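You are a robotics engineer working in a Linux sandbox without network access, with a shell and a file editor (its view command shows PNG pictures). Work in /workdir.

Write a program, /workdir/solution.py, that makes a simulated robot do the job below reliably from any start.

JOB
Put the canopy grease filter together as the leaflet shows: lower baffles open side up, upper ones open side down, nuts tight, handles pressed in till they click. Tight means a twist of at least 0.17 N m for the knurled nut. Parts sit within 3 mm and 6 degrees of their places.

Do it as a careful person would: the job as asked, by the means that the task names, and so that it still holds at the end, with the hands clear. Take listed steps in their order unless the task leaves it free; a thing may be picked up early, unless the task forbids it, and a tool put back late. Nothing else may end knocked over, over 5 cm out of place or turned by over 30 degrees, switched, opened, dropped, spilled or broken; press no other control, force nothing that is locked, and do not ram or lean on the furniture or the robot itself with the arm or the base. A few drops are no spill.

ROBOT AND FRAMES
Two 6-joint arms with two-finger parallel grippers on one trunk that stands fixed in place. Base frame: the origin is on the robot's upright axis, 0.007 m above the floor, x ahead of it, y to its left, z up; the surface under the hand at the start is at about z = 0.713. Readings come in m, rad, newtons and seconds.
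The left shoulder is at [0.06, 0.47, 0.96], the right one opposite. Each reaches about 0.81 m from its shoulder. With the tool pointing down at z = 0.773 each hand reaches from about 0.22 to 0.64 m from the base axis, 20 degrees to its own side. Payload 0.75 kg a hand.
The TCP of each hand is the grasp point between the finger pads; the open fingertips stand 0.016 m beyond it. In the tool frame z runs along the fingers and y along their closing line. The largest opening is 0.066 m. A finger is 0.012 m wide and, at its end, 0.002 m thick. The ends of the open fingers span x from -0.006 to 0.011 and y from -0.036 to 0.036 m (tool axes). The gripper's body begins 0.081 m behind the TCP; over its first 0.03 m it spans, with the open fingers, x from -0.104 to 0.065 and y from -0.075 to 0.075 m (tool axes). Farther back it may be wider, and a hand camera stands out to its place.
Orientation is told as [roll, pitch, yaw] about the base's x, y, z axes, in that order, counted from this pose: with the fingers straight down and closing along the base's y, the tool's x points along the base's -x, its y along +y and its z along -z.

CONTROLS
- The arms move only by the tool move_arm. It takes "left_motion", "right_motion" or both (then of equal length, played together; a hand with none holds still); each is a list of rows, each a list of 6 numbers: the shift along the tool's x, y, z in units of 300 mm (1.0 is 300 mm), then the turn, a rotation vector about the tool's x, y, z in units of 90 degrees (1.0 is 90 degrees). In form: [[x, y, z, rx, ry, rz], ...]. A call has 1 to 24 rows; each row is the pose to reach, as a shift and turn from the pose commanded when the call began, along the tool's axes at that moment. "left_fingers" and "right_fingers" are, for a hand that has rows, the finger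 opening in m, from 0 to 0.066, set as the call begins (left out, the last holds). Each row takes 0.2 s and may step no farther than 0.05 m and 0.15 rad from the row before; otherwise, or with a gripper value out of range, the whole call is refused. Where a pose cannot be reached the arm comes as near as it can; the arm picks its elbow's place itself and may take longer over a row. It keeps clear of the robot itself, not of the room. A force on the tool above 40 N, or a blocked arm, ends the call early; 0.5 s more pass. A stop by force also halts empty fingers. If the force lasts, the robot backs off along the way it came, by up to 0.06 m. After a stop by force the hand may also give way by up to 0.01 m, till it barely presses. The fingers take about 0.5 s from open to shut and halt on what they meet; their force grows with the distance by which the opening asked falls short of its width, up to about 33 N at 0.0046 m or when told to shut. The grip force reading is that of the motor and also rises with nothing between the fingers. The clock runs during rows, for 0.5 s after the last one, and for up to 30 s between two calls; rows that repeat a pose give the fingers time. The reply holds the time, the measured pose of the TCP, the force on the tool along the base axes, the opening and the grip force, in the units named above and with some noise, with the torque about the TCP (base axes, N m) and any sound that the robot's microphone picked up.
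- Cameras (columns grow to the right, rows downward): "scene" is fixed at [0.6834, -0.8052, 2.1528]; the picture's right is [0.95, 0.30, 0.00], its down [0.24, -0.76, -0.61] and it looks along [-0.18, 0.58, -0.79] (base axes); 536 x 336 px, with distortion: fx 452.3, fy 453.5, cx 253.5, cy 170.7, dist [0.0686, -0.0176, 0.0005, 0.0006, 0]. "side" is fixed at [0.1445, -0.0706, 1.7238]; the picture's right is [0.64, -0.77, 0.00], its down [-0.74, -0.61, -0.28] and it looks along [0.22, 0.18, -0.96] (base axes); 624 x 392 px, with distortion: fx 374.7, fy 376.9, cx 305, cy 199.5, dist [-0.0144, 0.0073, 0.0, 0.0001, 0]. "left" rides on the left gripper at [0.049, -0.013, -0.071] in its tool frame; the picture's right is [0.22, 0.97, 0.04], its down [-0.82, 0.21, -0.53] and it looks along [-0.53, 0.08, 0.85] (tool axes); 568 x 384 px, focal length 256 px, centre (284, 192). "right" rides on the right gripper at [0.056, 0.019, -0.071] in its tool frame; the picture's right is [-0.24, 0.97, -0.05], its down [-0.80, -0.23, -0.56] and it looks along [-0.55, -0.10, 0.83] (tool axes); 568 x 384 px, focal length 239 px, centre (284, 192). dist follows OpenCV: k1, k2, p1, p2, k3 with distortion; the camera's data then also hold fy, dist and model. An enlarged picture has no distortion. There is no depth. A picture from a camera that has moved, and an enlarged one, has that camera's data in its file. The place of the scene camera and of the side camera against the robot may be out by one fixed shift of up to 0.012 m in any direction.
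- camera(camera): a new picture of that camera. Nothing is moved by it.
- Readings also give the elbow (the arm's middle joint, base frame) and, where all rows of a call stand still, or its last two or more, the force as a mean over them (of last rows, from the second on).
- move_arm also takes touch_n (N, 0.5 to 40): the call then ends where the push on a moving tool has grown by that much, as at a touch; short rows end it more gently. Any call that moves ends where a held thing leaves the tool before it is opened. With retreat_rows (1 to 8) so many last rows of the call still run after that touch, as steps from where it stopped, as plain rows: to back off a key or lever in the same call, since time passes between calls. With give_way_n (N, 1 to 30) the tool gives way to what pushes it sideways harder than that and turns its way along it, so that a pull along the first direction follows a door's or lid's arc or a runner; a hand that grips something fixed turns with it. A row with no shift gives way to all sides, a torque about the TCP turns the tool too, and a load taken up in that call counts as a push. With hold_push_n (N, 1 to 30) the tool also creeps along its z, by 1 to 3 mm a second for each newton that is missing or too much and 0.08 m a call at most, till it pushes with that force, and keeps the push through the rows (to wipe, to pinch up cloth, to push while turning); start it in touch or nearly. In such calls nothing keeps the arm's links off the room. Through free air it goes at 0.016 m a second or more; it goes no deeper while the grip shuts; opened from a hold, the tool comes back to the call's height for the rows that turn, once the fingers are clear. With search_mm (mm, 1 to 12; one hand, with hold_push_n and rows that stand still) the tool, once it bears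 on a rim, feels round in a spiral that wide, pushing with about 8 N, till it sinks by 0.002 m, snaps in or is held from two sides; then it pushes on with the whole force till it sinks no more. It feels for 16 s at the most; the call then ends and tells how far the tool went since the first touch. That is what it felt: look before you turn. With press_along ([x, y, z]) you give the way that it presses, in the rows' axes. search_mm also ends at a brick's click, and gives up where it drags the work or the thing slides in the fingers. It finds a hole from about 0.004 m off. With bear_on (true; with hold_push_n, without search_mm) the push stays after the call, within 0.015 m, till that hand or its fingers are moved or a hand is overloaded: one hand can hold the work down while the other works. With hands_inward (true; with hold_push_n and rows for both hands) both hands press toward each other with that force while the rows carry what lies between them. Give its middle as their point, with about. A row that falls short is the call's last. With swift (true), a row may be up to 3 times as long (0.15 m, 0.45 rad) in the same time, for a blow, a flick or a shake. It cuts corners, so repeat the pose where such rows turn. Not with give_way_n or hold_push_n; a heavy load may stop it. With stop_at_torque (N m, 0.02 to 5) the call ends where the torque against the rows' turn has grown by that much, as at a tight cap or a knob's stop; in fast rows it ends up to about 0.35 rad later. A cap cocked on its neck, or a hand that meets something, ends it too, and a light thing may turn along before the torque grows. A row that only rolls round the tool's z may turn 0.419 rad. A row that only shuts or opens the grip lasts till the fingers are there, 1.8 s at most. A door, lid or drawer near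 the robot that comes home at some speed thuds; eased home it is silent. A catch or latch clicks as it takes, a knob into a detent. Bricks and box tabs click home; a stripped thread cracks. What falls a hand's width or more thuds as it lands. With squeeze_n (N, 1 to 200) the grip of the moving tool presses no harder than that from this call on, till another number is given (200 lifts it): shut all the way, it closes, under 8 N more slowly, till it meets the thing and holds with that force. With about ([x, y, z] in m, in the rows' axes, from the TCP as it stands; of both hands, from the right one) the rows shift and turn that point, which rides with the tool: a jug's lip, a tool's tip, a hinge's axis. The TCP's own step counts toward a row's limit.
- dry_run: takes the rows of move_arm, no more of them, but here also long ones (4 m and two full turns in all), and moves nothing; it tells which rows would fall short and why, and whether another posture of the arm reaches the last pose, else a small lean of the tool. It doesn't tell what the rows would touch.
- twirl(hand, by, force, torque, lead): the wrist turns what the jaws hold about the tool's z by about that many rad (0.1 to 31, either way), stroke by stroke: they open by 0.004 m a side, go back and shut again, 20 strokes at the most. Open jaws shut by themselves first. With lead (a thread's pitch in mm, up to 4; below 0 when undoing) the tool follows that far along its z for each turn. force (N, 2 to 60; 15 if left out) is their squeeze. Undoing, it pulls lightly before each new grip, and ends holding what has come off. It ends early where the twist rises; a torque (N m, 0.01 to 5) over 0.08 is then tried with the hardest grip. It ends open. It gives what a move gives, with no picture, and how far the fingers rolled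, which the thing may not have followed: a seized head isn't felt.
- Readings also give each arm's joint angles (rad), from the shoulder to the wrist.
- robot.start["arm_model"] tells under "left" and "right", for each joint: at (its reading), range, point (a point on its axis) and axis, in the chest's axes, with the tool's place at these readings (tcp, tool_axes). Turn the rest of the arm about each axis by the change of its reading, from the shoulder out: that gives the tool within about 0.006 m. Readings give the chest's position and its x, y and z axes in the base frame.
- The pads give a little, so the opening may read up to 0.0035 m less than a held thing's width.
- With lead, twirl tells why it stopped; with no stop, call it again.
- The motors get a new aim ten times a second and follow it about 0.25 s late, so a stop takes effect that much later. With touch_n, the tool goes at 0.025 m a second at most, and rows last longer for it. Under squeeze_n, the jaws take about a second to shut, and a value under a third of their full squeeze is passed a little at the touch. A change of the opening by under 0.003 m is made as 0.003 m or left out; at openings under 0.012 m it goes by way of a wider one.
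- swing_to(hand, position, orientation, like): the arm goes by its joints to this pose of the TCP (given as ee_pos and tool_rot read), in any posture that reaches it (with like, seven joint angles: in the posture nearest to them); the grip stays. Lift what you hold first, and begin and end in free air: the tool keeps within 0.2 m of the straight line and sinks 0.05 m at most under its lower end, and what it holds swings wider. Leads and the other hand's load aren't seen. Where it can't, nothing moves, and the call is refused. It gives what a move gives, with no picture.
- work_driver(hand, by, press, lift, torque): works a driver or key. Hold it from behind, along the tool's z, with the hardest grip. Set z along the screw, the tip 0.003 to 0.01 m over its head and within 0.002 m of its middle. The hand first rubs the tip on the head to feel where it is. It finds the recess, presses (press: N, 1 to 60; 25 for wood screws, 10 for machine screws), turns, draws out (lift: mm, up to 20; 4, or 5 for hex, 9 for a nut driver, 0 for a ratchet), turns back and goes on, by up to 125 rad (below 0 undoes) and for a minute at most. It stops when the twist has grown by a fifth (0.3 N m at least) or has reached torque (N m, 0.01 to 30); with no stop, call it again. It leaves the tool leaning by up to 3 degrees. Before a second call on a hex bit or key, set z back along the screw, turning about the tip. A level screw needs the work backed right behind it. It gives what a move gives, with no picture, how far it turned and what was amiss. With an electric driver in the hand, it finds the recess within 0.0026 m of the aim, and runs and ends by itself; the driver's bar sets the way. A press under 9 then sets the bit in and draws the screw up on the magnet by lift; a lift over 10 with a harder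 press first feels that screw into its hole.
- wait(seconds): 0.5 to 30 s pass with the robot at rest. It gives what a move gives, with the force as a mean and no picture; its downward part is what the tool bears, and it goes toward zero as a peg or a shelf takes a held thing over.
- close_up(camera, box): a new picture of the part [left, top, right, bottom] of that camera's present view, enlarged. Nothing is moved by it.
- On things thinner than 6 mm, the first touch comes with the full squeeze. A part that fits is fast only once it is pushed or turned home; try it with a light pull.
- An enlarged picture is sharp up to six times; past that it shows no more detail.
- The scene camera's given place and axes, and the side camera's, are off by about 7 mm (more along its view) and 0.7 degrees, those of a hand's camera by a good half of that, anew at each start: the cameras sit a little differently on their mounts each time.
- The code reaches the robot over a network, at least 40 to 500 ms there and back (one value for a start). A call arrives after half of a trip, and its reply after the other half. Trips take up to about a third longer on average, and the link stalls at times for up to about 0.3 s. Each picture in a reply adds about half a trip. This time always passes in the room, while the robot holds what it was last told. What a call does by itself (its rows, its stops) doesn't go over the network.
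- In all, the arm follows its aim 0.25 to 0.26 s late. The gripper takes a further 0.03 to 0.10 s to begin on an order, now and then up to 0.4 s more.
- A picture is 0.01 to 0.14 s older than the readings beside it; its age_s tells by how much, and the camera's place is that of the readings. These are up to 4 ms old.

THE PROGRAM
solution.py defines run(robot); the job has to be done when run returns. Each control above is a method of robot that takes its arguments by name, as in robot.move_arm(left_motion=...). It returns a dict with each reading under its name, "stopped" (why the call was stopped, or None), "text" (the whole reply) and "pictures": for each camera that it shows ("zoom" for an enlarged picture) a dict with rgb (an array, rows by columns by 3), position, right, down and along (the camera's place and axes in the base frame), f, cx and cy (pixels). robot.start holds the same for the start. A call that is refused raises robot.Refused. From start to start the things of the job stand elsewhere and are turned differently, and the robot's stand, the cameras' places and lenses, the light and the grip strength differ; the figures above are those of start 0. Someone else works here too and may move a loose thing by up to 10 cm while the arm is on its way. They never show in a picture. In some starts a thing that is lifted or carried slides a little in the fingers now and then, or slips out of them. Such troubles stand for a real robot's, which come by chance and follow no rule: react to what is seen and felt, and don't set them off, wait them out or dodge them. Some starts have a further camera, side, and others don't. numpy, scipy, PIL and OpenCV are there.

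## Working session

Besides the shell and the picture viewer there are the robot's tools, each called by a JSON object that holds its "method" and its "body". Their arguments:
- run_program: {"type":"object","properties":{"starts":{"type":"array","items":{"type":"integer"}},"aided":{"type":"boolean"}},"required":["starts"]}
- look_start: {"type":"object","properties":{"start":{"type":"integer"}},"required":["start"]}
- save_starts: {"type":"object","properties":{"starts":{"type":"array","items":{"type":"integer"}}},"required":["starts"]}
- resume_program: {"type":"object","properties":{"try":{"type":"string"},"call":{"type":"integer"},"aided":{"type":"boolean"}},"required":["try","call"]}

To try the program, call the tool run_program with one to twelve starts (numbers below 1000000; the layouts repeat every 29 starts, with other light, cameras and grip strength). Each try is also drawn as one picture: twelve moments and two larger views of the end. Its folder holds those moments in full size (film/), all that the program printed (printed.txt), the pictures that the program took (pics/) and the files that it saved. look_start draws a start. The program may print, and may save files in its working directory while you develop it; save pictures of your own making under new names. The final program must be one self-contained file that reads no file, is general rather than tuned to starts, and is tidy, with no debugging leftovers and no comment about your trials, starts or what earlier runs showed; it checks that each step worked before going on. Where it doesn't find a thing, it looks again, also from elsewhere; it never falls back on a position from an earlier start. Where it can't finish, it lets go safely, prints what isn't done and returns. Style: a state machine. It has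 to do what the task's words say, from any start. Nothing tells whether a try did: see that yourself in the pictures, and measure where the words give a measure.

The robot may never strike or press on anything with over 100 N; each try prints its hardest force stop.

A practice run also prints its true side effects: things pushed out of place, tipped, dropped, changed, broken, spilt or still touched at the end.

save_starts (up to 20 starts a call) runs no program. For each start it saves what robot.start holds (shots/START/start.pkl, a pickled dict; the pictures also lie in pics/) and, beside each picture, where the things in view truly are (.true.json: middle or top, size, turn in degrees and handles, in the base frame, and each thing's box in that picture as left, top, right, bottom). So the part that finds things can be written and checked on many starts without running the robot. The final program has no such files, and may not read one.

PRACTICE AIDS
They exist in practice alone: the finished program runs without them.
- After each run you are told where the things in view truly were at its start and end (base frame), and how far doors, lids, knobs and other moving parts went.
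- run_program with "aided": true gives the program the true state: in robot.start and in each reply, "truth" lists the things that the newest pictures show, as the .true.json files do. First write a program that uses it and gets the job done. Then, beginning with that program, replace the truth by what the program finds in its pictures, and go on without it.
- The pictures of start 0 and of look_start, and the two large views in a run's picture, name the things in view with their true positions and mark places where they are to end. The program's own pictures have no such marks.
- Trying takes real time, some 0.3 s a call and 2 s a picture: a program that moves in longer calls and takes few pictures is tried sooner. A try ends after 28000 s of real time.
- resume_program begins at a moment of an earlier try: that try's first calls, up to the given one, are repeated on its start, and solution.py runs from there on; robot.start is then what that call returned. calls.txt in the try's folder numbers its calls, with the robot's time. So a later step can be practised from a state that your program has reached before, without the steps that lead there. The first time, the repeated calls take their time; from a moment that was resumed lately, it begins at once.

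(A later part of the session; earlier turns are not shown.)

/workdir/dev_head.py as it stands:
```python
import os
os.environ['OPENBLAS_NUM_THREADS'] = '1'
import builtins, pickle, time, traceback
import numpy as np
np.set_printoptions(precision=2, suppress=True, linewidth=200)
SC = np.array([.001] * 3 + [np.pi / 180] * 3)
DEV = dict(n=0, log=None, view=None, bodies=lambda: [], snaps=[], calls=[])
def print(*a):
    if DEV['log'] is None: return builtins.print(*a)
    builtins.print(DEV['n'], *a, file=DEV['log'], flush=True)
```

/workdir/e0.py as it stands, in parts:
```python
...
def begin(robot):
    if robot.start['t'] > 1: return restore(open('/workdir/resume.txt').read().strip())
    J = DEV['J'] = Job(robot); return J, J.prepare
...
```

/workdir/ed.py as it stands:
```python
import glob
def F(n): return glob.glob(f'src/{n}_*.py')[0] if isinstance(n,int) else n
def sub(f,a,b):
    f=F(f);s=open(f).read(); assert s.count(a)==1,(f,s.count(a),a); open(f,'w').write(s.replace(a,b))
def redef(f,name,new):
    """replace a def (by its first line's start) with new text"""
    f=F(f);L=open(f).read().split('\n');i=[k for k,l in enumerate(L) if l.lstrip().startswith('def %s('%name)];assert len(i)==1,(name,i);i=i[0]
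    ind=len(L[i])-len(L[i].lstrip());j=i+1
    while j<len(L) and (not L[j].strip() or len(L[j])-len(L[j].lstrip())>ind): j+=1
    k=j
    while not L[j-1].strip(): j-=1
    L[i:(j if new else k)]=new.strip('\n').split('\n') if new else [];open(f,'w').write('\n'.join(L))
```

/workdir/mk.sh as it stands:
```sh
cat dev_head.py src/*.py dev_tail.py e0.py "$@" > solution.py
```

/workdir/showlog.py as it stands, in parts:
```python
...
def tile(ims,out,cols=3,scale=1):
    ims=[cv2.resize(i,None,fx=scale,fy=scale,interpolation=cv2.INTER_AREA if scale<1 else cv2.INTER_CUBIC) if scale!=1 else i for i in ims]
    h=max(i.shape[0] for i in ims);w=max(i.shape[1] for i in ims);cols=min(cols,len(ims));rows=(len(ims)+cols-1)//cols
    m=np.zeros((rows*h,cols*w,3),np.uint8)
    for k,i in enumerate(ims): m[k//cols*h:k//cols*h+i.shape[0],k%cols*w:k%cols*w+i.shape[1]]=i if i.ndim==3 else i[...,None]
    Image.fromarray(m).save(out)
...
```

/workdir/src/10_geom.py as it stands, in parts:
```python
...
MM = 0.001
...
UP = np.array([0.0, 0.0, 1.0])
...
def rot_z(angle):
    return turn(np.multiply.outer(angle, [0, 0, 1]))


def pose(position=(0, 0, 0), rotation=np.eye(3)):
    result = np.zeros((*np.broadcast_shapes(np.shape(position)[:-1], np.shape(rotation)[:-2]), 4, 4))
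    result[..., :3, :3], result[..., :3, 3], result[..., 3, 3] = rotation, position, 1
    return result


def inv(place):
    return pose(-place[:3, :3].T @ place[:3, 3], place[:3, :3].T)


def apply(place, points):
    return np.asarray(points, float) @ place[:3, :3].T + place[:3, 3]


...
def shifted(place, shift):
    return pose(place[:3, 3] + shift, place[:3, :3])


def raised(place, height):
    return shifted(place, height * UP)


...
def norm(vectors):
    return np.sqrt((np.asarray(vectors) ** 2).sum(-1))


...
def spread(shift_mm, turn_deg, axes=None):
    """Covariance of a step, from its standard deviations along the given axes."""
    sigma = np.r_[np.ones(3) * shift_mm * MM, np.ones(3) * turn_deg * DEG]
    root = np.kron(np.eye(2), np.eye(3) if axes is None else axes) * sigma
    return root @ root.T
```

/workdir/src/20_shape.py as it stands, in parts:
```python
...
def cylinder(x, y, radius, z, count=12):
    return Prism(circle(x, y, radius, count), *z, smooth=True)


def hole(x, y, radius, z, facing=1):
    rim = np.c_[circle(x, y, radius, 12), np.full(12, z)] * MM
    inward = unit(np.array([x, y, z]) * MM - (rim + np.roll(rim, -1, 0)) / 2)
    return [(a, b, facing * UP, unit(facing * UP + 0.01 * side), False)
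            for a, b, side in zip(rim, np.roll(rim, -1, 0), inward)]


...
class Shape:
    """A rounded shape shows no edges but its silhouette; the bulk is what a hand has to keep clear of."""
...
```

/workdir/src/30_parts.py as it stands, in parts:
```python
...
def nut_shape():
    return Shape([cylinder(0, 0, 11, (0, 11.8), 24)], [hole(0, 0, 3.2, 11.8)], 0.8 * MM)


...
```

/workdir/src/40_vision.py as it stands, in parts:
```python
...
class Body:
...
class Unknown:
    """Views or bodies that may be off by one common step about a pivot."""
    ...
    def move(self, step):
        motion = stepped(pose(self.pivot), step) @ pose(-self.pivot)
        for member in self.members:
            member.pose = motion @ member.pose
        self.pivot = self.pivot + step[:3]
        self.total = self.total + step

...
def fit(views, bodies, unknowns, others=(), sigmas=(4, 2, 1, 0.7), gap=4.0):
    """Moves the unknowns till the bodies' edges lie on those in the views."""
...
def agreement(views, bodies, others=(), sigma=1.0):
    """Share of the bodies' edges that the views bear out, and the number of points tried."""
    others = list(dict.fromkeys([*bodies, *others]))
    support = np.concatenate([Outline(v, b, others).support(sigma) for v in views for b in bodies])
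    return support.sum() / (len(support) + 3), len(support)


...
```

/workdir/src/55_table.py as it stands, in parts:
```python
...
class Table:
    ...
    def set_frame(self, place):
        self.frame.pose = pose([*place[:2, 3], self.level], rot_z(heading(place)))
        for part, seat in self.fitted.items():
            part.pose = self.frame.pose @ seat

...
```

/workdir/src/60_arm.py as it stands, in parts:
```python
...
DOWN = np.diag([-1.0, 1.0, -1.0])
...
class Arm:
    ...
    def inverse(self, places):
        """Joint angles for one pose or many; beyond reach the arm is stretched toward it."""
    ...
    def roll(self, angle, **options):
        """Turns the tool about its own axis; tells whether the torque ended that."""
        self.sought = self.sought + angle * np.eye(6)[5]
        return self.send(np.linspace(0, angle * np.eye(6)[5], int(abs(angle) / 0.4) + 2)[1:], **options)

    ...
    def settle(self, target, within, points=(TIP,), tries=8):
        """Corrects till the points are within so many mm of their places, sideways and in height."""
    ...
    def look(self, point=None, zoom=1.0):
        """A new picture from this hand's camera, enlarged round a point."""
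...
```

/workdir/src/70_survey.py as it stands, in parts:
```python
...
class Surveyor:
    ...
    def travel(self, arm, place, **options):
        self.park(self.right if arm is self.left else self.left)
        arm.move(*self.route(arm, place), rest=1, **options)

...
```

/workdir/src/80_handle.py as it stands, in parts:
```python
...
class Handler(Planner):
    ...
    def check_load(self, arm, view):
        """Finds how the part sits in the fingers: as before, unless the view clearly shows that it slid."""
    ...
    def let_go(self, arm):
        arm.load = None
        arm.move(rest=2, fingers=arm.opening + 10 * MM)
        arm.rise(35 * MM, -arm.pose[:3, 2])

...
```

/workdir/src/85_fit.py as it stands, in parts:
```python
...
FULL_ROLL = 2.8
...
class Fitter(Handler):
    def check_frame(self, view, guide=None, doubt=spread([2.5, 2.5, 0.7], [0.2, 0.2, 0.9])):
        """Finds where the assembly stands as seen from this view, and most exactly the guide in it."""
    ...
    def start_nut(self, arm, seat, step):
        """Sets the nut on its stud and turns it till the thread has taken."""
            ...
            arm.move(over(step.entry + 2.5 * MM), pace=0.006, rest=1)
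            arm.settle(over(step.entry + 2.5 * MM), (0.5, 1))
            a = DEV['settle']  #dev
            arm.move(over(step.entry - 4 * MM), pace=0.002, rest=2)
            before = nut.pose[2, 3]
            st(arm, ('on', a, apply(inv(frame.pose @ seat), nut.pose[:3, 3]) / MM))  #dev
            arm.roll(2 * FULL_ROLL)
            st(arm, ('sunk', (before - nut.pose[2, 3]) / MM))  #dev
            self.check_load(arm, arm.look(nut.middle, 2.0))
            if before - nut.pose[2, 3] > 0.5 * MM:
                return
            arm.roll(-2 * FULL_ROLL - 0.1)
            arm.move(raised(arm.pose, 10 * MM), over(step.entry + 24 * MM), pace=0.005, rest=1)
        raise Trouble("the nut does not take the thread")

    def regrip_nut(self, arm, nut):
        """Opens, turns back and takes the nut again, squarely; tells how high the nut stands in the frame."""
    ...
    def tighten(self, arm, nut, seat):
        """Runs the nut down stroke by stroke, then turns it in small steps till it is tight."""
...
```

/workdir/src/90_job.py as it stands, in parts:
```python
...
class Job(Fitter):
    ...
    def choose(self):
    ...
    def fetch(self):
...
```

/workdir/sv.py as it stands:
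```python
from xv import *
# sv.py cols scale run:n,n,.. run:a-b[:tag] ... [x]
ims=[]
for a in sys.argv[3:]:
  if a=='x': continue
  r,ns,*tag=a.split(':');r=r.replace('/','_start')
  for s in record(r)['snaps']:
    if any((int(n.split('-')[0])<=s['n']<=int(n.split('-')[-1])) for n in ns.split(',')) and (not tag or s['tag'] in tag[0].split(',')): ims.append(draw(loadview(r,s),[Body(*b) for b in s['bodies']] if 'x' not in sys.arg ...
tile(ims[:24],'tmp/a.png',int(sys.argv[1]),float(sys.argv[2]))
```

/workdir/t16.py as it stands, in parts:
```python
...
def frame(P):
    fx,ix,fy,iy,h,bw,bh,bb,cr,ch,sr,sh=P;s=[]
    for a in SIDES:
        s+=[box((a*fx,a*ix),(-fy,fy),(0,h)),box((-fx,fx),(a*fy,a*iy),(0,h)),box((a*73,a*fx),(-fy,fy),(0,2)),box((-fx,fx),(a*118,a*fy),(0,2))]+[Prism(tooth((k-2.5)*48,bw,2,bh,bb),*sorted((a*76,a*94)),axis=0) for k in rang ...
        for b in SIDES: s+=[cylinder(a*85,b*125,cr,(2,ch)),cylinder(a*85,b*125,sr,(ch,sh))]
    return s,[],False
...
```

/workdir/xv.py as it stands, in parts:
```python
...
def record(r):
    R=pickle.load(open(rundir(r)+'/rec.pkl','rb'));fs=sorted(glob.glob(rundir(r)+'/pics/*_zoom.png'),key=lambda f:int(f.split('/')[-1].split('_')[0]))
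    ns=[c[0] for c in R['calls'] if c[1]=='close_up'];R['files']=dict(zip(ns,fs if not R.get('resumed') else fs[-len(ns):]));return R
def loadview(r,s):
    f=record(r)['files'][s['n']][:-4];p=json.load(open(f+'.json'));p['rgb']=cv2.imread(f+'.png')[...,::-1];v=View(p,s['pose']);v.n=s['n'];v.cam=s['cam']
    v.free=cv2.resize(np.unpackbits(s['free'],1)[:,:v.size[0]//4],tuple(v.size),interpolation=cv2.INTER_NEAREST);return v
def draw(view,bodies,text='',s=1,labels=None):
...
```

```bash
cd /workdir && cut -c1-170 runs/022_start10/log.txt | sed 's/ w 0.*//' | head -120
```

```text
0 == fetch nuts 0.46 left [0.6  0.28] [3.03 1.75 2.8 ] [ 0.  0. -1.]
3 confirm nut 0.92 [ 0.27  0.82  0.44 -0.01  0.01  0.09]
9 take left nut room 15.8 (1, array([0.91, 1.15])) (2, array([1.02, 0.86])) w 22.2 32.8 [-0.12  1.02  0.86 -0.   -0.12 -0.1 ]
11 load [0.82 0.81] 111 [-0.31 -0.2   0.17 -0.26  0.22  0.  ]
14 frame 0.64 2059 [ 1.36  0.41  1.82  0.41 -0.11 -0.22] [-0.23  0.44 -0.25 -0.01  0.09 -0.06] [  0.92 445.  ]
15 load [0.75 0.71] 142 [-0.23 -0.17 -0.59  0.09 -0.47 -0.  ]
15 frame 0.52 971 [-0.32  0.27 -0.34  0.02  0.02  0.02] [-0.01  0.3  -1.07 -0.07  0.33  0.16] [  0.83 329.  ]
25 ('on', (7, array([1.19, 0.87])), array([-0.59,  0.74,  9.11])) tip [ 85.26 124.45  55.7 ] F [-3.1, 1.1, 9.4] T [0.13, 0.34, -0.03]
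26 ('sunk', np.float64(0.8900780312468548)) tip [ 87.34 124.78  54.83] F [-0.8, 0.0, 4.3] T [0.15, 0.21, -0.01]
27 load [0.78 0.74] 143 [ 0.24  0.32 -0.44  0.12 -0.08 -0.02]
30 nut 0.69 [-0.25 -0.19 -0.65] [ 86.27 124.56  49.49]
37 nut 0.74 [-0.15 -0.46  0.18] [ 86.27 124.55  48.67]
44 nut 0.69 [0.07 0.08 0.06] [ 85.3  125.29  47.72]
51 nut 0.71 [-0.17  0.51  0.44] [ 85.48 125.19  47.16]
60 nut 0.68 [ 0.   -0.09 -0.13] [ 85.78 124.98  46.04]
67 nut 0.68 [0.12 0.01 0.22] [ 85.57 124.95  45.25]
71   < move_arm stopped in row 13 (left hand): the torque grew by the amount asked; the com 
78 tight [-0.38, 0.03, 0.14, 0.16, 0.26, 0.28, 0.3, 0.34] 3.0090297947072755
80 == fetch nuts 7.54 left [0.65 0.27] [ 3.18 -0.85  1.6 ] [-0.33  0.09 -0.94]
82 confirm nut 0.84 [-0.65  1.39 -0.3   0.02  0.03 -0.16]
88 take left nut room 14.0 (2, array([1.03, 0.13])) (1, array([1.  , 1.03])) w 22.8 32.8 [ 0.96  0.36 -0.17 -0.43 -0.32  0.02]
90 load [0.76 0.82] 110 [-3.36  0.6  -1.52  0.12  1.1   0.15]
90 spot 600 0.51 [0.57 0.38]
92 load [0.86] 110 [-0.04 -0.04 -0.05 -0.06  0.    0.01]
96 == fetch nuts 0.0 left [0.56 0.38] [-3.03 -1.75  2.8 ] [ 0.  0. -1.]
98 confirm nut 0.89 [-2.24  1.07  0.38 -0.03  0.04  0.07]
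104 take left nut room 15.8 (1, array([0.57, 1.  ])) (2, array([0.88, 1.09])) w 22.2 32.2 [-1.17  0.56 -1.29  0.    0.33 -0.37]
106 load [0.87] 110 [ 1.06  0.56  0.04  0.22 -0.07 -0.  ]
109 frame 0.76 1046 [-1.14 -0.82 -0.08 -0.18  0.04 -0.12] [ 0.55 -0.14 -0.14 -0.01 -0.01 -0.05] [  0.92 194.  ]
110 load [0.79 0.74] 139 [ 0.21  0.13 -0.45 -0.18  0.21  0.  ]
110 frame 0.71 498 [-0.57  0.08  0.34  0.02 -0.07  0.01] [ 0.76  0.02 -0.42 -0.02 -0.04  0.03] [  0.79 144.  ]
118 ('on', (6, array([0.52, 0.26])), array([-0.47, -0.17,  8.95])) tip [-84.08 124.81  53.37] F [-6.9, 1.2, 18.2] T [0.13, 0.38, -0.04]
119 ('sunk', np.float64(1.694914756930621)) tip [-83.09 125.31  51.67] F [-5.9, 2.3, 13.6] T [0.06, 0.38, 0.06]
120 load [0.85] 136 [ 0.35  0.22  0.65  0.04 -0.26  0.01]
123 nut 0.73 [-0.11  0.14  0.48] [-83.86 125.04  50.88]
132 nut 0.74 [-0.38 -0.4  -0.09] [-85.86 124.18  49.8 ]
140 nut 0.74 [ 0.26 -0.05  0.26] [-85.85 124.17  49.06]
146 nut 0.78 [-0.28 -0.58  0.  ] [-86.65 123.96  48.06]
153 nut 0.73 [0.22 0.7  0.03] [-88.46 123.57  47.09]
161 nut 0.72 [0.03 0.48 0.53] [-88.16 123.66  46.62]
165   < move_arm stopped in row 13 (left hand): the torque grew by the amount asked; the com 
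172 tight [-0.33, 0.02, 0.12, 0.16, 0.18, 0.24, 0.28, 0.32] 3.282902201380701
174 == fetch nuts 8.93 left [0.58 0.06] [2.21 2.44 5.7 ] [ 0.33  0.15 -0.93]
176 confirm nut 0.88 [ 0.58  0.56  0.39 -0.01 -0.01 -0.03]
184 take left nut room 15.8 (3, array([0.99, 0.33])) (2, array([0.16, 0.75])) w 23.2 32.9 [-0.11 -0.25 -0.64  0.08  0.05  0.15]
186 load [0.71 0.71] 115 [-0.02  0.39  1.17 -1.56 -2.57 -0.93]
186 spot 600 1.01 [0.58 0.36]
188 load [0.81 0.77] 113 [-0.16  0.07 -0.01 -0.14 -0.07 -0.04]
191 == fetch nuts 0.0 left [0.58 0.36] [-3.5  0.   2.8] [ 0.  0. -1.]
193 confirm nut 0.88 [-0.59 -0.57  0.18 -0.01 -0.01 -0.12]
201 take left nut room 15.8 (2, array([1.12, 0.83])) (2, array([1.63, 2.08])) w 22.2 32.9 [-0.53  0.38 -0.49  0.06  0.24 -0.11]
203 load [0.87] 110 [ 0.26  0.01 -0.35  0.08  0.12  0.  ]
205 frame 0.7 1644 [-1.55 -2.    1.71  0.04 -0.17  0.63] [ 0.24  0.15 -0.07 -0.03  0.    0.13] [  0.88 376.  ]
206 load [0.55 0.68] 145 [ 0.15  0.06 -2.1   0.26  2.92 -0.03]
206 frame 0.67 976 [-0.4  -0.11 -0.84 -0.15 -0.02 -0.18] [ 0.11  0.4  -0.43 -0.13 -0.01  0.23] [  0.75 286.  ]
213 ('on', (5, array([0.41, 0.19])), array([-0.31,  0.37,  7.79])) tip [ -84.12 -125.71   55.03] F [-0.4, 1.2, 6.7] T [0.17, 0.2, 0.03]
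214 ('sunk', np.float64(0.9902173695671701)) tip [ -82.58 -126.12   54.04] F [0.0, 0.9, 9.5] T [-0.05, 0.02, 0.07]
215 load [0.7  0.73] 141 [-0.16  0.01  0.59  0.43 -2.25 -0.03]
218 frame 0.7 1610 [ 0.63 -1.3   1.32  0.15 -0.04  0.13] [ 0.41  0.15 -0.08 -0.01 -0.    0.13] [  0.89 380.  ]
219 load [0.74 0.68] 142 [ 0.1   0.01  0.04 -0.04 -0.12  0.  ]
219 frame 0.67 985 [-0.48 -0.12 -0.7  -0.14 -0.   -0.17] [ 0.22  0.42 -0.43 -0.1  -0.05  0.23] [  0.75 292.  ]
224 ('on', (3, array([0.36, 1.07])), array([ 0.72, -0.56,  9.  ])) tip [ -85.04 -126.69   55.6 ] F [-3.4, 3.3, 7.2] T [0.22, 0.2, -0.02]
225 ('sunk', np.float64(0.8882316964848869)) tip [ -82.07 -126.92   54.7 ] F [-1.4, 0.5, 2.8] T [-0.02, 0.17, 0.0]
226 load [0.76 0.7 ] 141 [ 0.71  0.01 -0.11  0.08  0.04 -0.01]
229 nut 0.7 [-0.69  0.26 -0.61] [ -84.37 -126.21   49.64]
238 nut 0.7 [-0.49  0.18  0.16] [ -84.77 -126.16   48.8 ]
244 nut 0.72 [0.04 0.02 0.15] [ -84.61 -126.09   47.95]
250 nut 0.72 [-0.63 -0.01 -0.05] [ -85.07 -125.74   46.9 ]
256 nut 0.69 [-0.23  0.45 -0.05] [ -85.35 -125.41   45.85]
264 nut 0.7 [ 0.11 -0.31  0.44] [ -86.66 -124.83   45.31]
268   < move_arm stopped in row 14 (left hand): the torque grew by the amount asked; the com 
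277 tight [-0.04, 0.13, 0.13, 0.16, 0.16, 0.23, 0.24, 0.27, 0.28, 0.32] 3.4642747427032563
279 == pull left [-35.  35.   0.] []
282 confirm baffle 0.0 [-0.03  0.79 -1.08 -0.35 -0.78 -0.64]
282 !! TROUBLE the baffle is not where it was
```

```bash
cd /workdir && cat > t28.py <<'E'
from xv import *
r='022_start10';S={s['n']:s for s in record(r)['snaps']}
def nutof(s,v):
    B=[Body(*b) for b in s['bodies'] if b[0]=='nut'];return min(B,key=lambda b:norm(b.middle-v.pose[:3,3]-.1*v.pose[:3,2]))
V=[(loadview(r,S[n]),S[n]) for n in (15,30,67,110,123,161,219,264)]
for h in (11,11.4,11.8,12.2,12.6):
  for hr in (3.0,3.2):
    sh=Shape([cylinder(0,0,11,(0,h),36)],[hole(0,0,hr,h)],0.5*MM);o=[]
    for v,s in V:
        b=nutof(s,v);b.shape=sh;fit([v],[b],[Unknown(b,spread(2,.3))],(),(3,2,1,.7),2.);o.append(agreement([v],[b],(),.7)[0])
    print(h,hr,np.mean(o).round(3))
lv=S[3]['bodies'][0][1][2,3]
for n in (3,82,98,176,193):
    v=loadview(r,S[n]);b=nutof(S[n],v);fit([v],[b],[Unknown(b,spread(20,.1))],(),(1.5,1,.7,.5,.5),1.);print(n,(b.pose[2,3]-lv)/MM,(v.pose[2,3]-lv)/MM)
tile([draw(v,[nutof(s,v)],'',3)[330:830,600:1100] for v,s in V[:4]],'tmp/a.png',4,.8)
E
python t28.py; ls runs/022_start10/ck
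cat > e8.py <<'E'
def main(robot):
    J, state = begin(robot); T = J.table; frame = T.frame
    J.choose(); J.fetch(); arm = J.arm; nut = arm.load; step = J.step; seat = step.seats[1]
    def over(height, off=(0, 0)):
        tool = pose(apply(frame.pose, seat[:3, 3] + np.r_[off, 0] * MM), DOWN)
        tool = tool @ pose(rotation=rot_z(-FULL_ROLL - arm.inverse(tool)[5]))
        return shifted(tool, height * UP - tool[:3, :3] @ inv(arm.grasp)[:3, 3])
    J.travel(arm, over(step.entry + 24 * MM))
    for off in ((2, 0), (-2, 0), (0, 2), (0, -2), (3.5, 0), (-3.5, 0), (0, 3.5), (0, -5)):
        T.set_frame(frame.pose); J.check_frame(arm.look()); J.check_load(arm, arm.look(nut.middle, 2))
        arm.move(over(step.entry + 2.5 * MM, off), pace=0.006, rest=1); arm.settle(over(step.entry + 2.5 * MM, off), (0.5, 1))
        arm.move(over(step.entry - 4 * MM, off), pace=0.002, rest=2)
        P = lambda: apply(inv(frame.pose @ seat), nut.pose[:3, 3]) / MM
        o = [P(), arm.push]
        for k in range(2): arm.roll(FULL_ROLL); o += [P(), arm.push]
        print('##', off, *o)
        arm.roll(-2 * FULL_ROLL - 0.1)
        arm.move(raised(arm.pose, 10 * MM), over(step.entry + 24 * MM), pace=0.005, rest=1)
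    J.start_nut(arm, seat, step); J.tighten(arm, nut, seat)
    J.regrip_nut(arm, nut); o = []
    for k in range(30): arm.roll(0.04); o.append(arm.twist)
    print('##', o, arm.sounds); J.let_go(arm)
E
sh mk.sh e8.py
```

```text
11 3.0 0.604
11 3.2 0.672
11.4 3.0 0.645
11.4 3.2 0.724
11.8 3.0 0.636
11.8 3.2 0.714
12.2 3.0 0.59
12.2 3.2 0.67
12.6 3.0 0.56
12.6 3.2 0.632
3 1.876140761822298 131.55799451908655
82 -1.3703964218776399 114.10213431601478
98 1.6049500066721567 136.99361949457057
176 3.2297992490650795 145.77778170201816
193 1.5910851495535283 135.76954708554177
632.pkl
648.pkl
726.pkl
743.pkl
831.pkl
```

View /workdir/tmp/a.png

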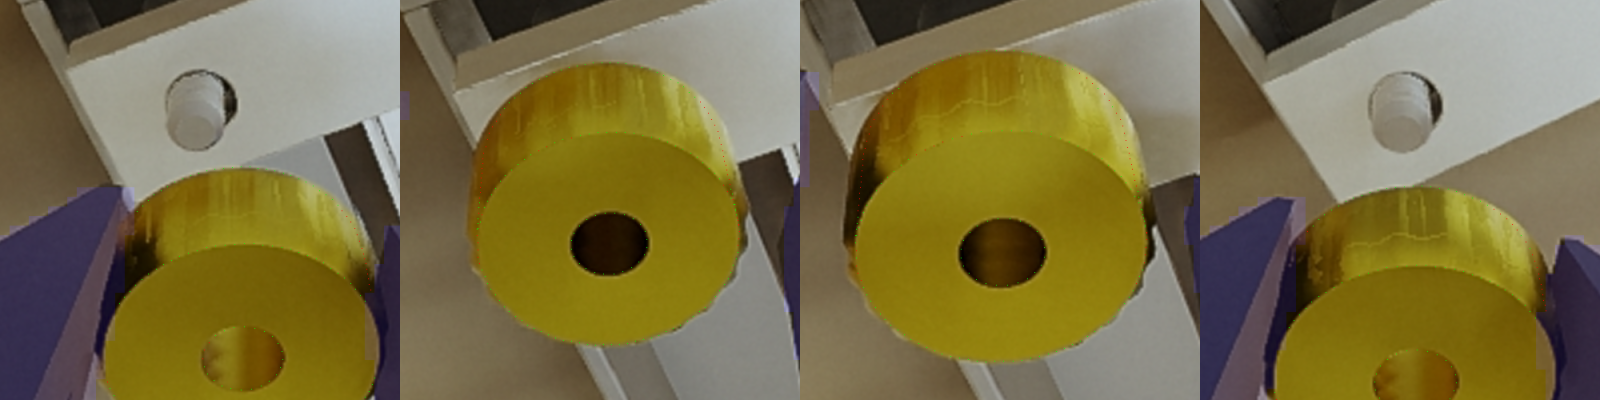

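```bash
cd /workdir && python - <<'E'
from ed import *
sub(30,"cylinder(0, 0, 11, (0, 11.8), 24)], [hole(0, 0, 3.2, 11.8)]","cylinder(0, 0, 11.2, (0, 11.8), 24)], [hole(0, 0, 3.25, 11.8)]")
sub(85,"            self.check_load(arm, arm.look(nut.middle, 2.0))\n            if before - nut.pose[2, 3] > 0.5 * MM:","            if before - nut.pose[2, 3] > 0.5 * MM:")
E
sh mk.sh e8.py
```

```text
(no output)
```

{"method": "resume_program", "body": {"try": "015_start10", "call": 552}}

```text
start 10: the program ran to its end; ended at 1042 s after 101 calls; force stops 0; side effects: none; picture: runs/023_start10/film.png
truly, at the start (base frame, m): 
truly, at the end (base frame, m): filter frame middle [0.448, 0.169, 0.747], turned -94.0 degrees; baffle middle [0.444, 0.122, 0.732], turned -94.0 degrees; baffle middle [0.451, 0.218, 0.732], turned 86.0 degrees; baffle middle [0.455, 0.266, 0.732], turned -94.0 degrees; baffle middle [0.44, 0.074, 0.732], turned -94.0 degrees; baffle middle [0.447, 0.17, 0.732], turned 86.0 degrees; baffle middle [0.453, 0.241, 0.751], turned 86.0 degrees; baffle middle [0.445, 0.146, 0.751], turned 86.0 degrees; baffle middle [0.449, 0.195, 0.751], turned 86.0 degrees; baffle middle [0.442, 0.099, 0.751], turned 86.0 degrees; spacer comb middle [0.532, 0.163, 0.749], turned -94.0 degrees; clamp bar middle [0.532, 0.163, 0.762], turned -95.0 degrees; spacer comb middle [0.363, 0.176, 0.749], turned -95.0 degrees; clamp bar middle [0.364, 0.175, 0.762], turned -95.0 degrees; filter handle middle [0.578, 0.192, 0.744], turned 94.0 degrees; filter handle middle [0.614, 0.195, 0.744], turned 94.0 degrees
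**options)
           ~~~~~~~~~^^^^^^^^^^^^^^^^^^^^^^^^^^^^^^^^^^^^^^^^^^^^^^^^^^^^^^^^^^^^^^^^^^^^^^^^^^^^^^^^
  File "solution.py", line 1129, in send
    raise Trouble(f"the {self.name} arm {reply['stopped']}")
<run_path>.Trouble: the left arm stopped in row 9 (left hand): the held thing left the tool; the commanded pose is now the measured one

calls 101 real 322 cpu 2
```

```bash
cd /workdir && grep -E '##|tight|sunk|nut 0|<' runs/023_start10/log.txt | cut -c1-260 | sed 's/ w 0.*//'
```

```text
3 confirm nut 0.94 [-0.1   0.58 -0.04  0.01  0.    0.02]
20 ## (2, 0) [ 4.1  -0.38  8.3 ] 13.8 [ 5.81 -4.2   8.33] 10.6 [ 3.51 -3.6   7.8 ] 9.8
28 ## (-2, 0) [-1.84  0.18  6.88] 9.2 [ 1.23 -0.85  6.28] 7.4 [-1.88 -0.84  5.48] 7.5
43 ## (0, 2) [2.86 2.38 7.44] 5.9 [ 5.87 -0.39  7.49] 7.3 [1.34 0.02 6.94] 5.6
54 ## (0, -2) [ 1.94 -1.52  8.11] 4.4 [ 4.54 -4.82  7.73] 7.6 [ 1.01 -4.65  7.71] 7.1
67 ## (3.5, 0) [2.74 0.43 8.83] 9.2 [ 7.47 -4.64  8.24] 8.8 [ 2.02 -5.    7.69] 8.4
76 ## (-3.5, 0) [-3.23 -0.51  8.84] 15.9 [-0.58 -1.03  6.33] 11.6 [-2.85 -0.87  6.04] 3.1
85 ## (0, 3.5) [1.36 3.16 8.19] 17.2 [ 8.57 -1.87  8.19] 10.0 [ 2.16 -1.8   7.86] 8.1
100 ## (0, -5) [ 0.31 -5.22  8.48] 12.3 [ 3.65 -8.77  6.68] 7.0 [-2.36 -5.57  5.58] 8.1
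101   < move_arm stopped in row 9 (left hand): the held thing left the tool; the commanded p 
<run_path>.Trouble: the left arm stopped in row 9 (left hand): the held thing left the tool; the commanded pose is now the measured one
```

```bash
cd /workdir && grep -E 'frame|load|take' runs/023_start10/log.txt | cut -c1-120; python sv.py 4 0.6 023/10:12-100
```

```text
8 take left nut room 15.8 (1, array([0.37, 0.65])) (1, array([0.04, 0.97])) w 22.2 33.4 [ 0.05  0.07 -0.97 -0.03 -0.03 -
10 load [0.85 0.82] 110 [-0.3  -0.24 -0.05 -0.14  0.13  0.  ]
13 frame 0.75 1043 [ 0.1   0.64  0.6   0.08 -0.   -0.2 ] [ 0.52 -0.05 -0.36 -0.02 -0.01 -0.04] [  0.92 195.  ]
14 load [0.75 0.72] 135 [-0.36 -0.29 -0.91  0.37 -0.54  0.  ]
23 frame 0.74 1112 [-0.94 -0.17  0.44 -0.02  0.02  0.02] [ 0.49 -0.1  -0.24 -0.02 -0.01 -0.04] [  0.93 201.  ]
24 load [0.78 0.74] 138 [-1.02 -0.65  0.28 -0.04 -0.18  0.01]
31 frame 0.74 1105 [-0.64 -0.33  0.23  0.13 -0.02  0.29] [ 0.47 -0.1  -0.14 -0.02 -0.01  0.01] [  0.92 201.  ]
32 load [0.78 0.73] 134 [ 0.25  0.12  0.36 -0.07  0.11  0.  ]
46 frame 0.74 1089 [-0.7   0.34  0.06  0.04  0.02  0.03] [ 0.51 -0.08 -0.2  -0.01 -0.01  0.01] [  0.91 205.  ]
47 load [0.8  0.74] 138 [-0.22 -0.12  0.78 -0.26  0.09  0.  ]
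57 frame 0.74 1112 [ 0.67  0.18 -0.   -0.41  0.25 -0.37] [-0.12 -0.13  0.09  0.01  0.    0.09] [  0.9 197. ]
58 load [0.72 0.75] 149 [-0.33 -0.01  0.91  2.53 -0.5  -0.14]
70 frame 0.73 1083 [ 0.13 -0.   -0.11 -0.3   0.21 -0.12] [-0.01 -0.16  0.15  0.    0.    0.07] [  0.88 202.  ]
71 load [0.74 0.78] 144 [ 0.12  0.01  1.69 -2.42  0.42 -0.  ]
79 frame 0.73 1136 [-1.18  0.31  0.48 -0.41  0.19  0.65] [ 0.39 -0.07 -0.27 -0.02 -0.01 -0.07] [  0.92 205.  ]
80 load [0.81 0.77] 142 [-0.49 -0.39  1.06 -0.35  0.22  0.01]
88 frame 0.74 1124 [-0.38 -0.    0.22 -0.36  0.14  0.04] [ 0.37 -0.09 -0.23 -0.01 -0.01 -0.07] [  0.92 199.  ]
89 load [0.68 0.76] 144 [ 0.22  0.13  1.82  0.67 -2.38 -0.08]
```

View /workdir/tmp/a.png

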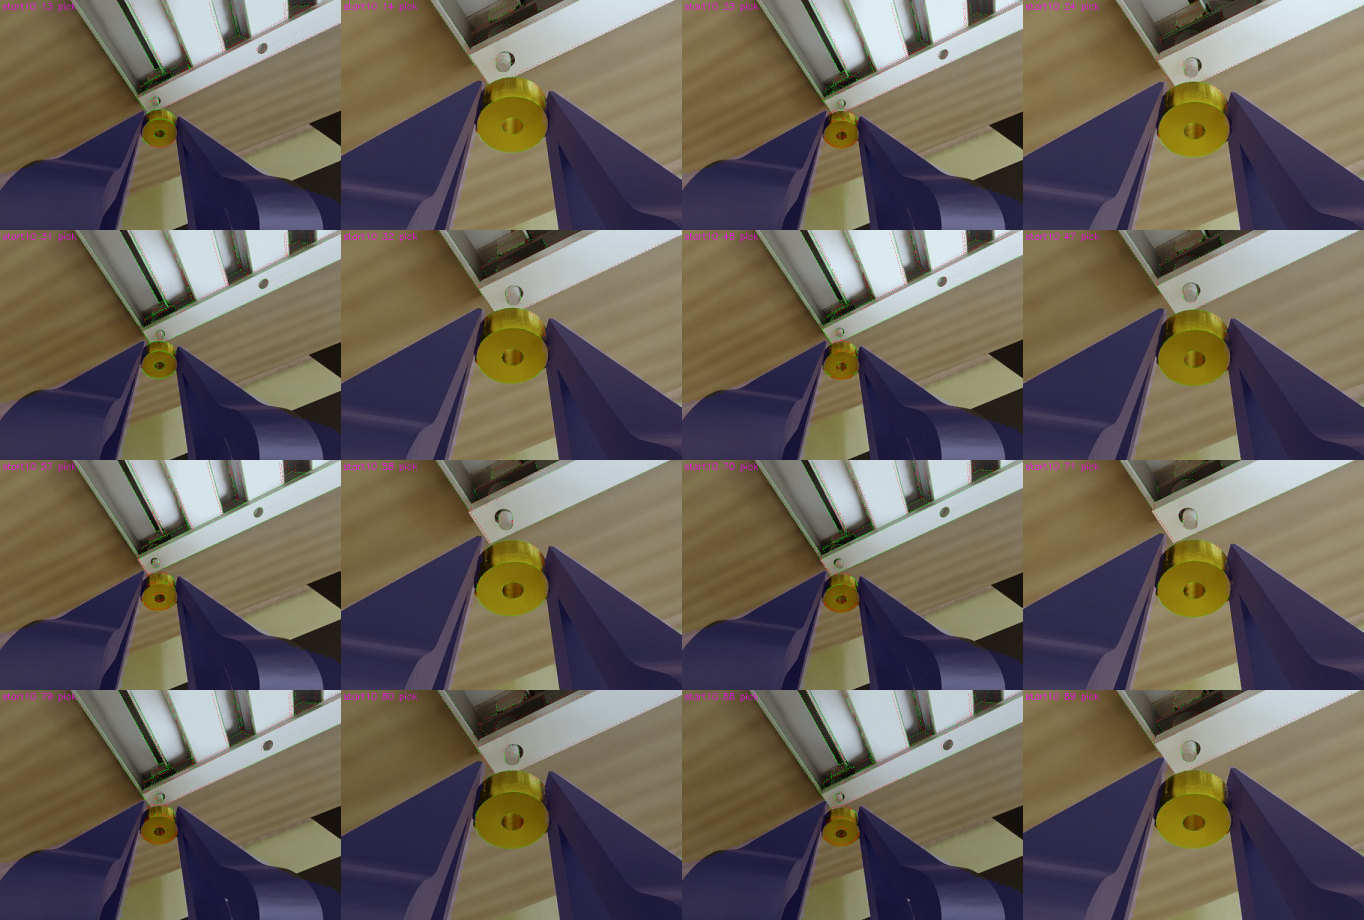

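```bash
cd /workdir && ls && wc -l src/*.py && cat mk.sh && cat ed.py && cat e0.py e5.py
```

```text
dev_head.py
dev_tail.py
dims.pkl
e0.py
e3.py
e4.py
e5.py
e6.py
e7.py
e8.py
ed.py
fitdims.py
lg.sh
lib0.py
mk.sh
mkx.sh
mont.py
old
pics
resume.txt
runs
shots
show.py
showlog.py
solution.py
src
start0
sv.py
t13.py
t14.py
t15.py
t16.py
t17.py
t18.py
t19.py
t20.py
t21.py
t22.py
t23.py
t24.py
t25.py
t26.py
t27.py
t28.py
tmp
xarm.py
xbase.py
xck.py
xdims.py
xkin.py
xplot.py
xv.py
  120 src/10_geom.py
  139 src/20_shape.py
   94 src/30_parts.py
  299 src/40_vision.py
  151 src/50_find.py
  160 src/55_table.py
  274 src/60_arm.py
  161 src/70_survey.py
  164 src/75_plan.py
   81 src/80_handle.py
  189 src/85_fit.py
  103 src/90_job.py
 1935 total
cat dev_head.py src/*.py dev_tail.py e0.py "$@" > solution.py
import glob
def F(n): return glob.glob(f'src/{n}_*.py')[0] if isinstance(n,int) else n
def sub(f,a,b):
    f=F(f);s=open(f).read(); assert s.count(a)==1,(f,s.count(a),a); open(f,'w').write(s.replace(a,b))
def redef(f,name,new):
    """replace a def (by its first line's start) with new text"""
    f=F(f);L=open(f).read().split('\n');i=[k for k,l in enumerate(L) if l.lstrip().startswith('def %s('%name)];assert len(i)==1,(name,i);i=i[0]
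    ind=len(L[i])-len(L[i].lstrip());j=i+1
    while j<len(L) and (not L[j].strip() or len(L[j])-len(L[j].lstrip())>ind): j+=1
    k=j
    while not L[j-1].strip(): j-=1
    L[i:(j if new else k)]=new.strip('\n').split('\n') if new else [];open(f,'w').write('\n'.join(L))
RESUME = None
def checkpoint(J, state):
    J.views = []
    for a in J.arms: a.masks = {}; a.lens.rgb = a.lens.tone = None
    keep = [(b, b.shape) for b in J.table.bodies]
    for b, _ in keep: b.shape = None
    os.makedirs('ck', exist_ok=True)
    class P(pickle.Pickler):
        def persistent_id(s, o):
            if isinstance(o, type) and o.__name__ in globals() and globals()[o.__name__] is o and o.__module__ == Job.__module__: return o.__name__
    import gzip
    P(gzip.open('ck/%d.pkl' % (DEV['n'] + DEV.get('n0', 0)), 'wb', 1)).dump((J, state.__name__))
    for b, s in keep: b.shape = s
def restore(f):
    import gzip
    class U(pickle.Unpickler):
        def persistent_load(s, n): return type('S', (), dict(__new__=lambda c, *a: object.__new__(c))) if n == 'Step' else globals()[n]
    J, name = U(gzip.open(f)).load()
    for b in J.table.bodies: b.shape = SHAPES[b.kind]
    DEV['J'] = J
    for a in J.arms: a.__dict__.setdefault('sounds', [])
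    DEV['bodies'] = lambda: J.table.bodies; DEV['n0'] = int(f.split('/')[-1][:-4])
    return J, getattr(J, name)
def begin(robot):
    if robot.start['t'] > 1: return restore(open('/workdir/resume.txt').read().strip())
    J = DEV['J'] = Job(robot); return J, J.prepare
def st(arm, t=''):
    r = arm.reply; n = arm.name
    print(t, 'tip', apply(inv(DEV['J'].table.frame.pose) @ arm.pose, [0, 0, .016]) / MM, 'F', r[n + '_ft_force'], 'T', r[n + '_wrist_torque'], 'w', r[n + '_grip_width'], r[n + '_grip_force'], 'roll', round(arm.readings[5], 2))
def main(robot):
    J, state = begin(robot)
    while state:
        try: state = state()
        except Trouble as t:
            print('!! TROUBLE', t); builtins.print(DEV['n'], t); state = J.recover; DEV['troubles'] = DEV.get('troubles', 0) + 1
            if DEV['troubles'] > 4: break
        if state and state.__name__ == 'choose': snap(); checkpoint(J, state)
```

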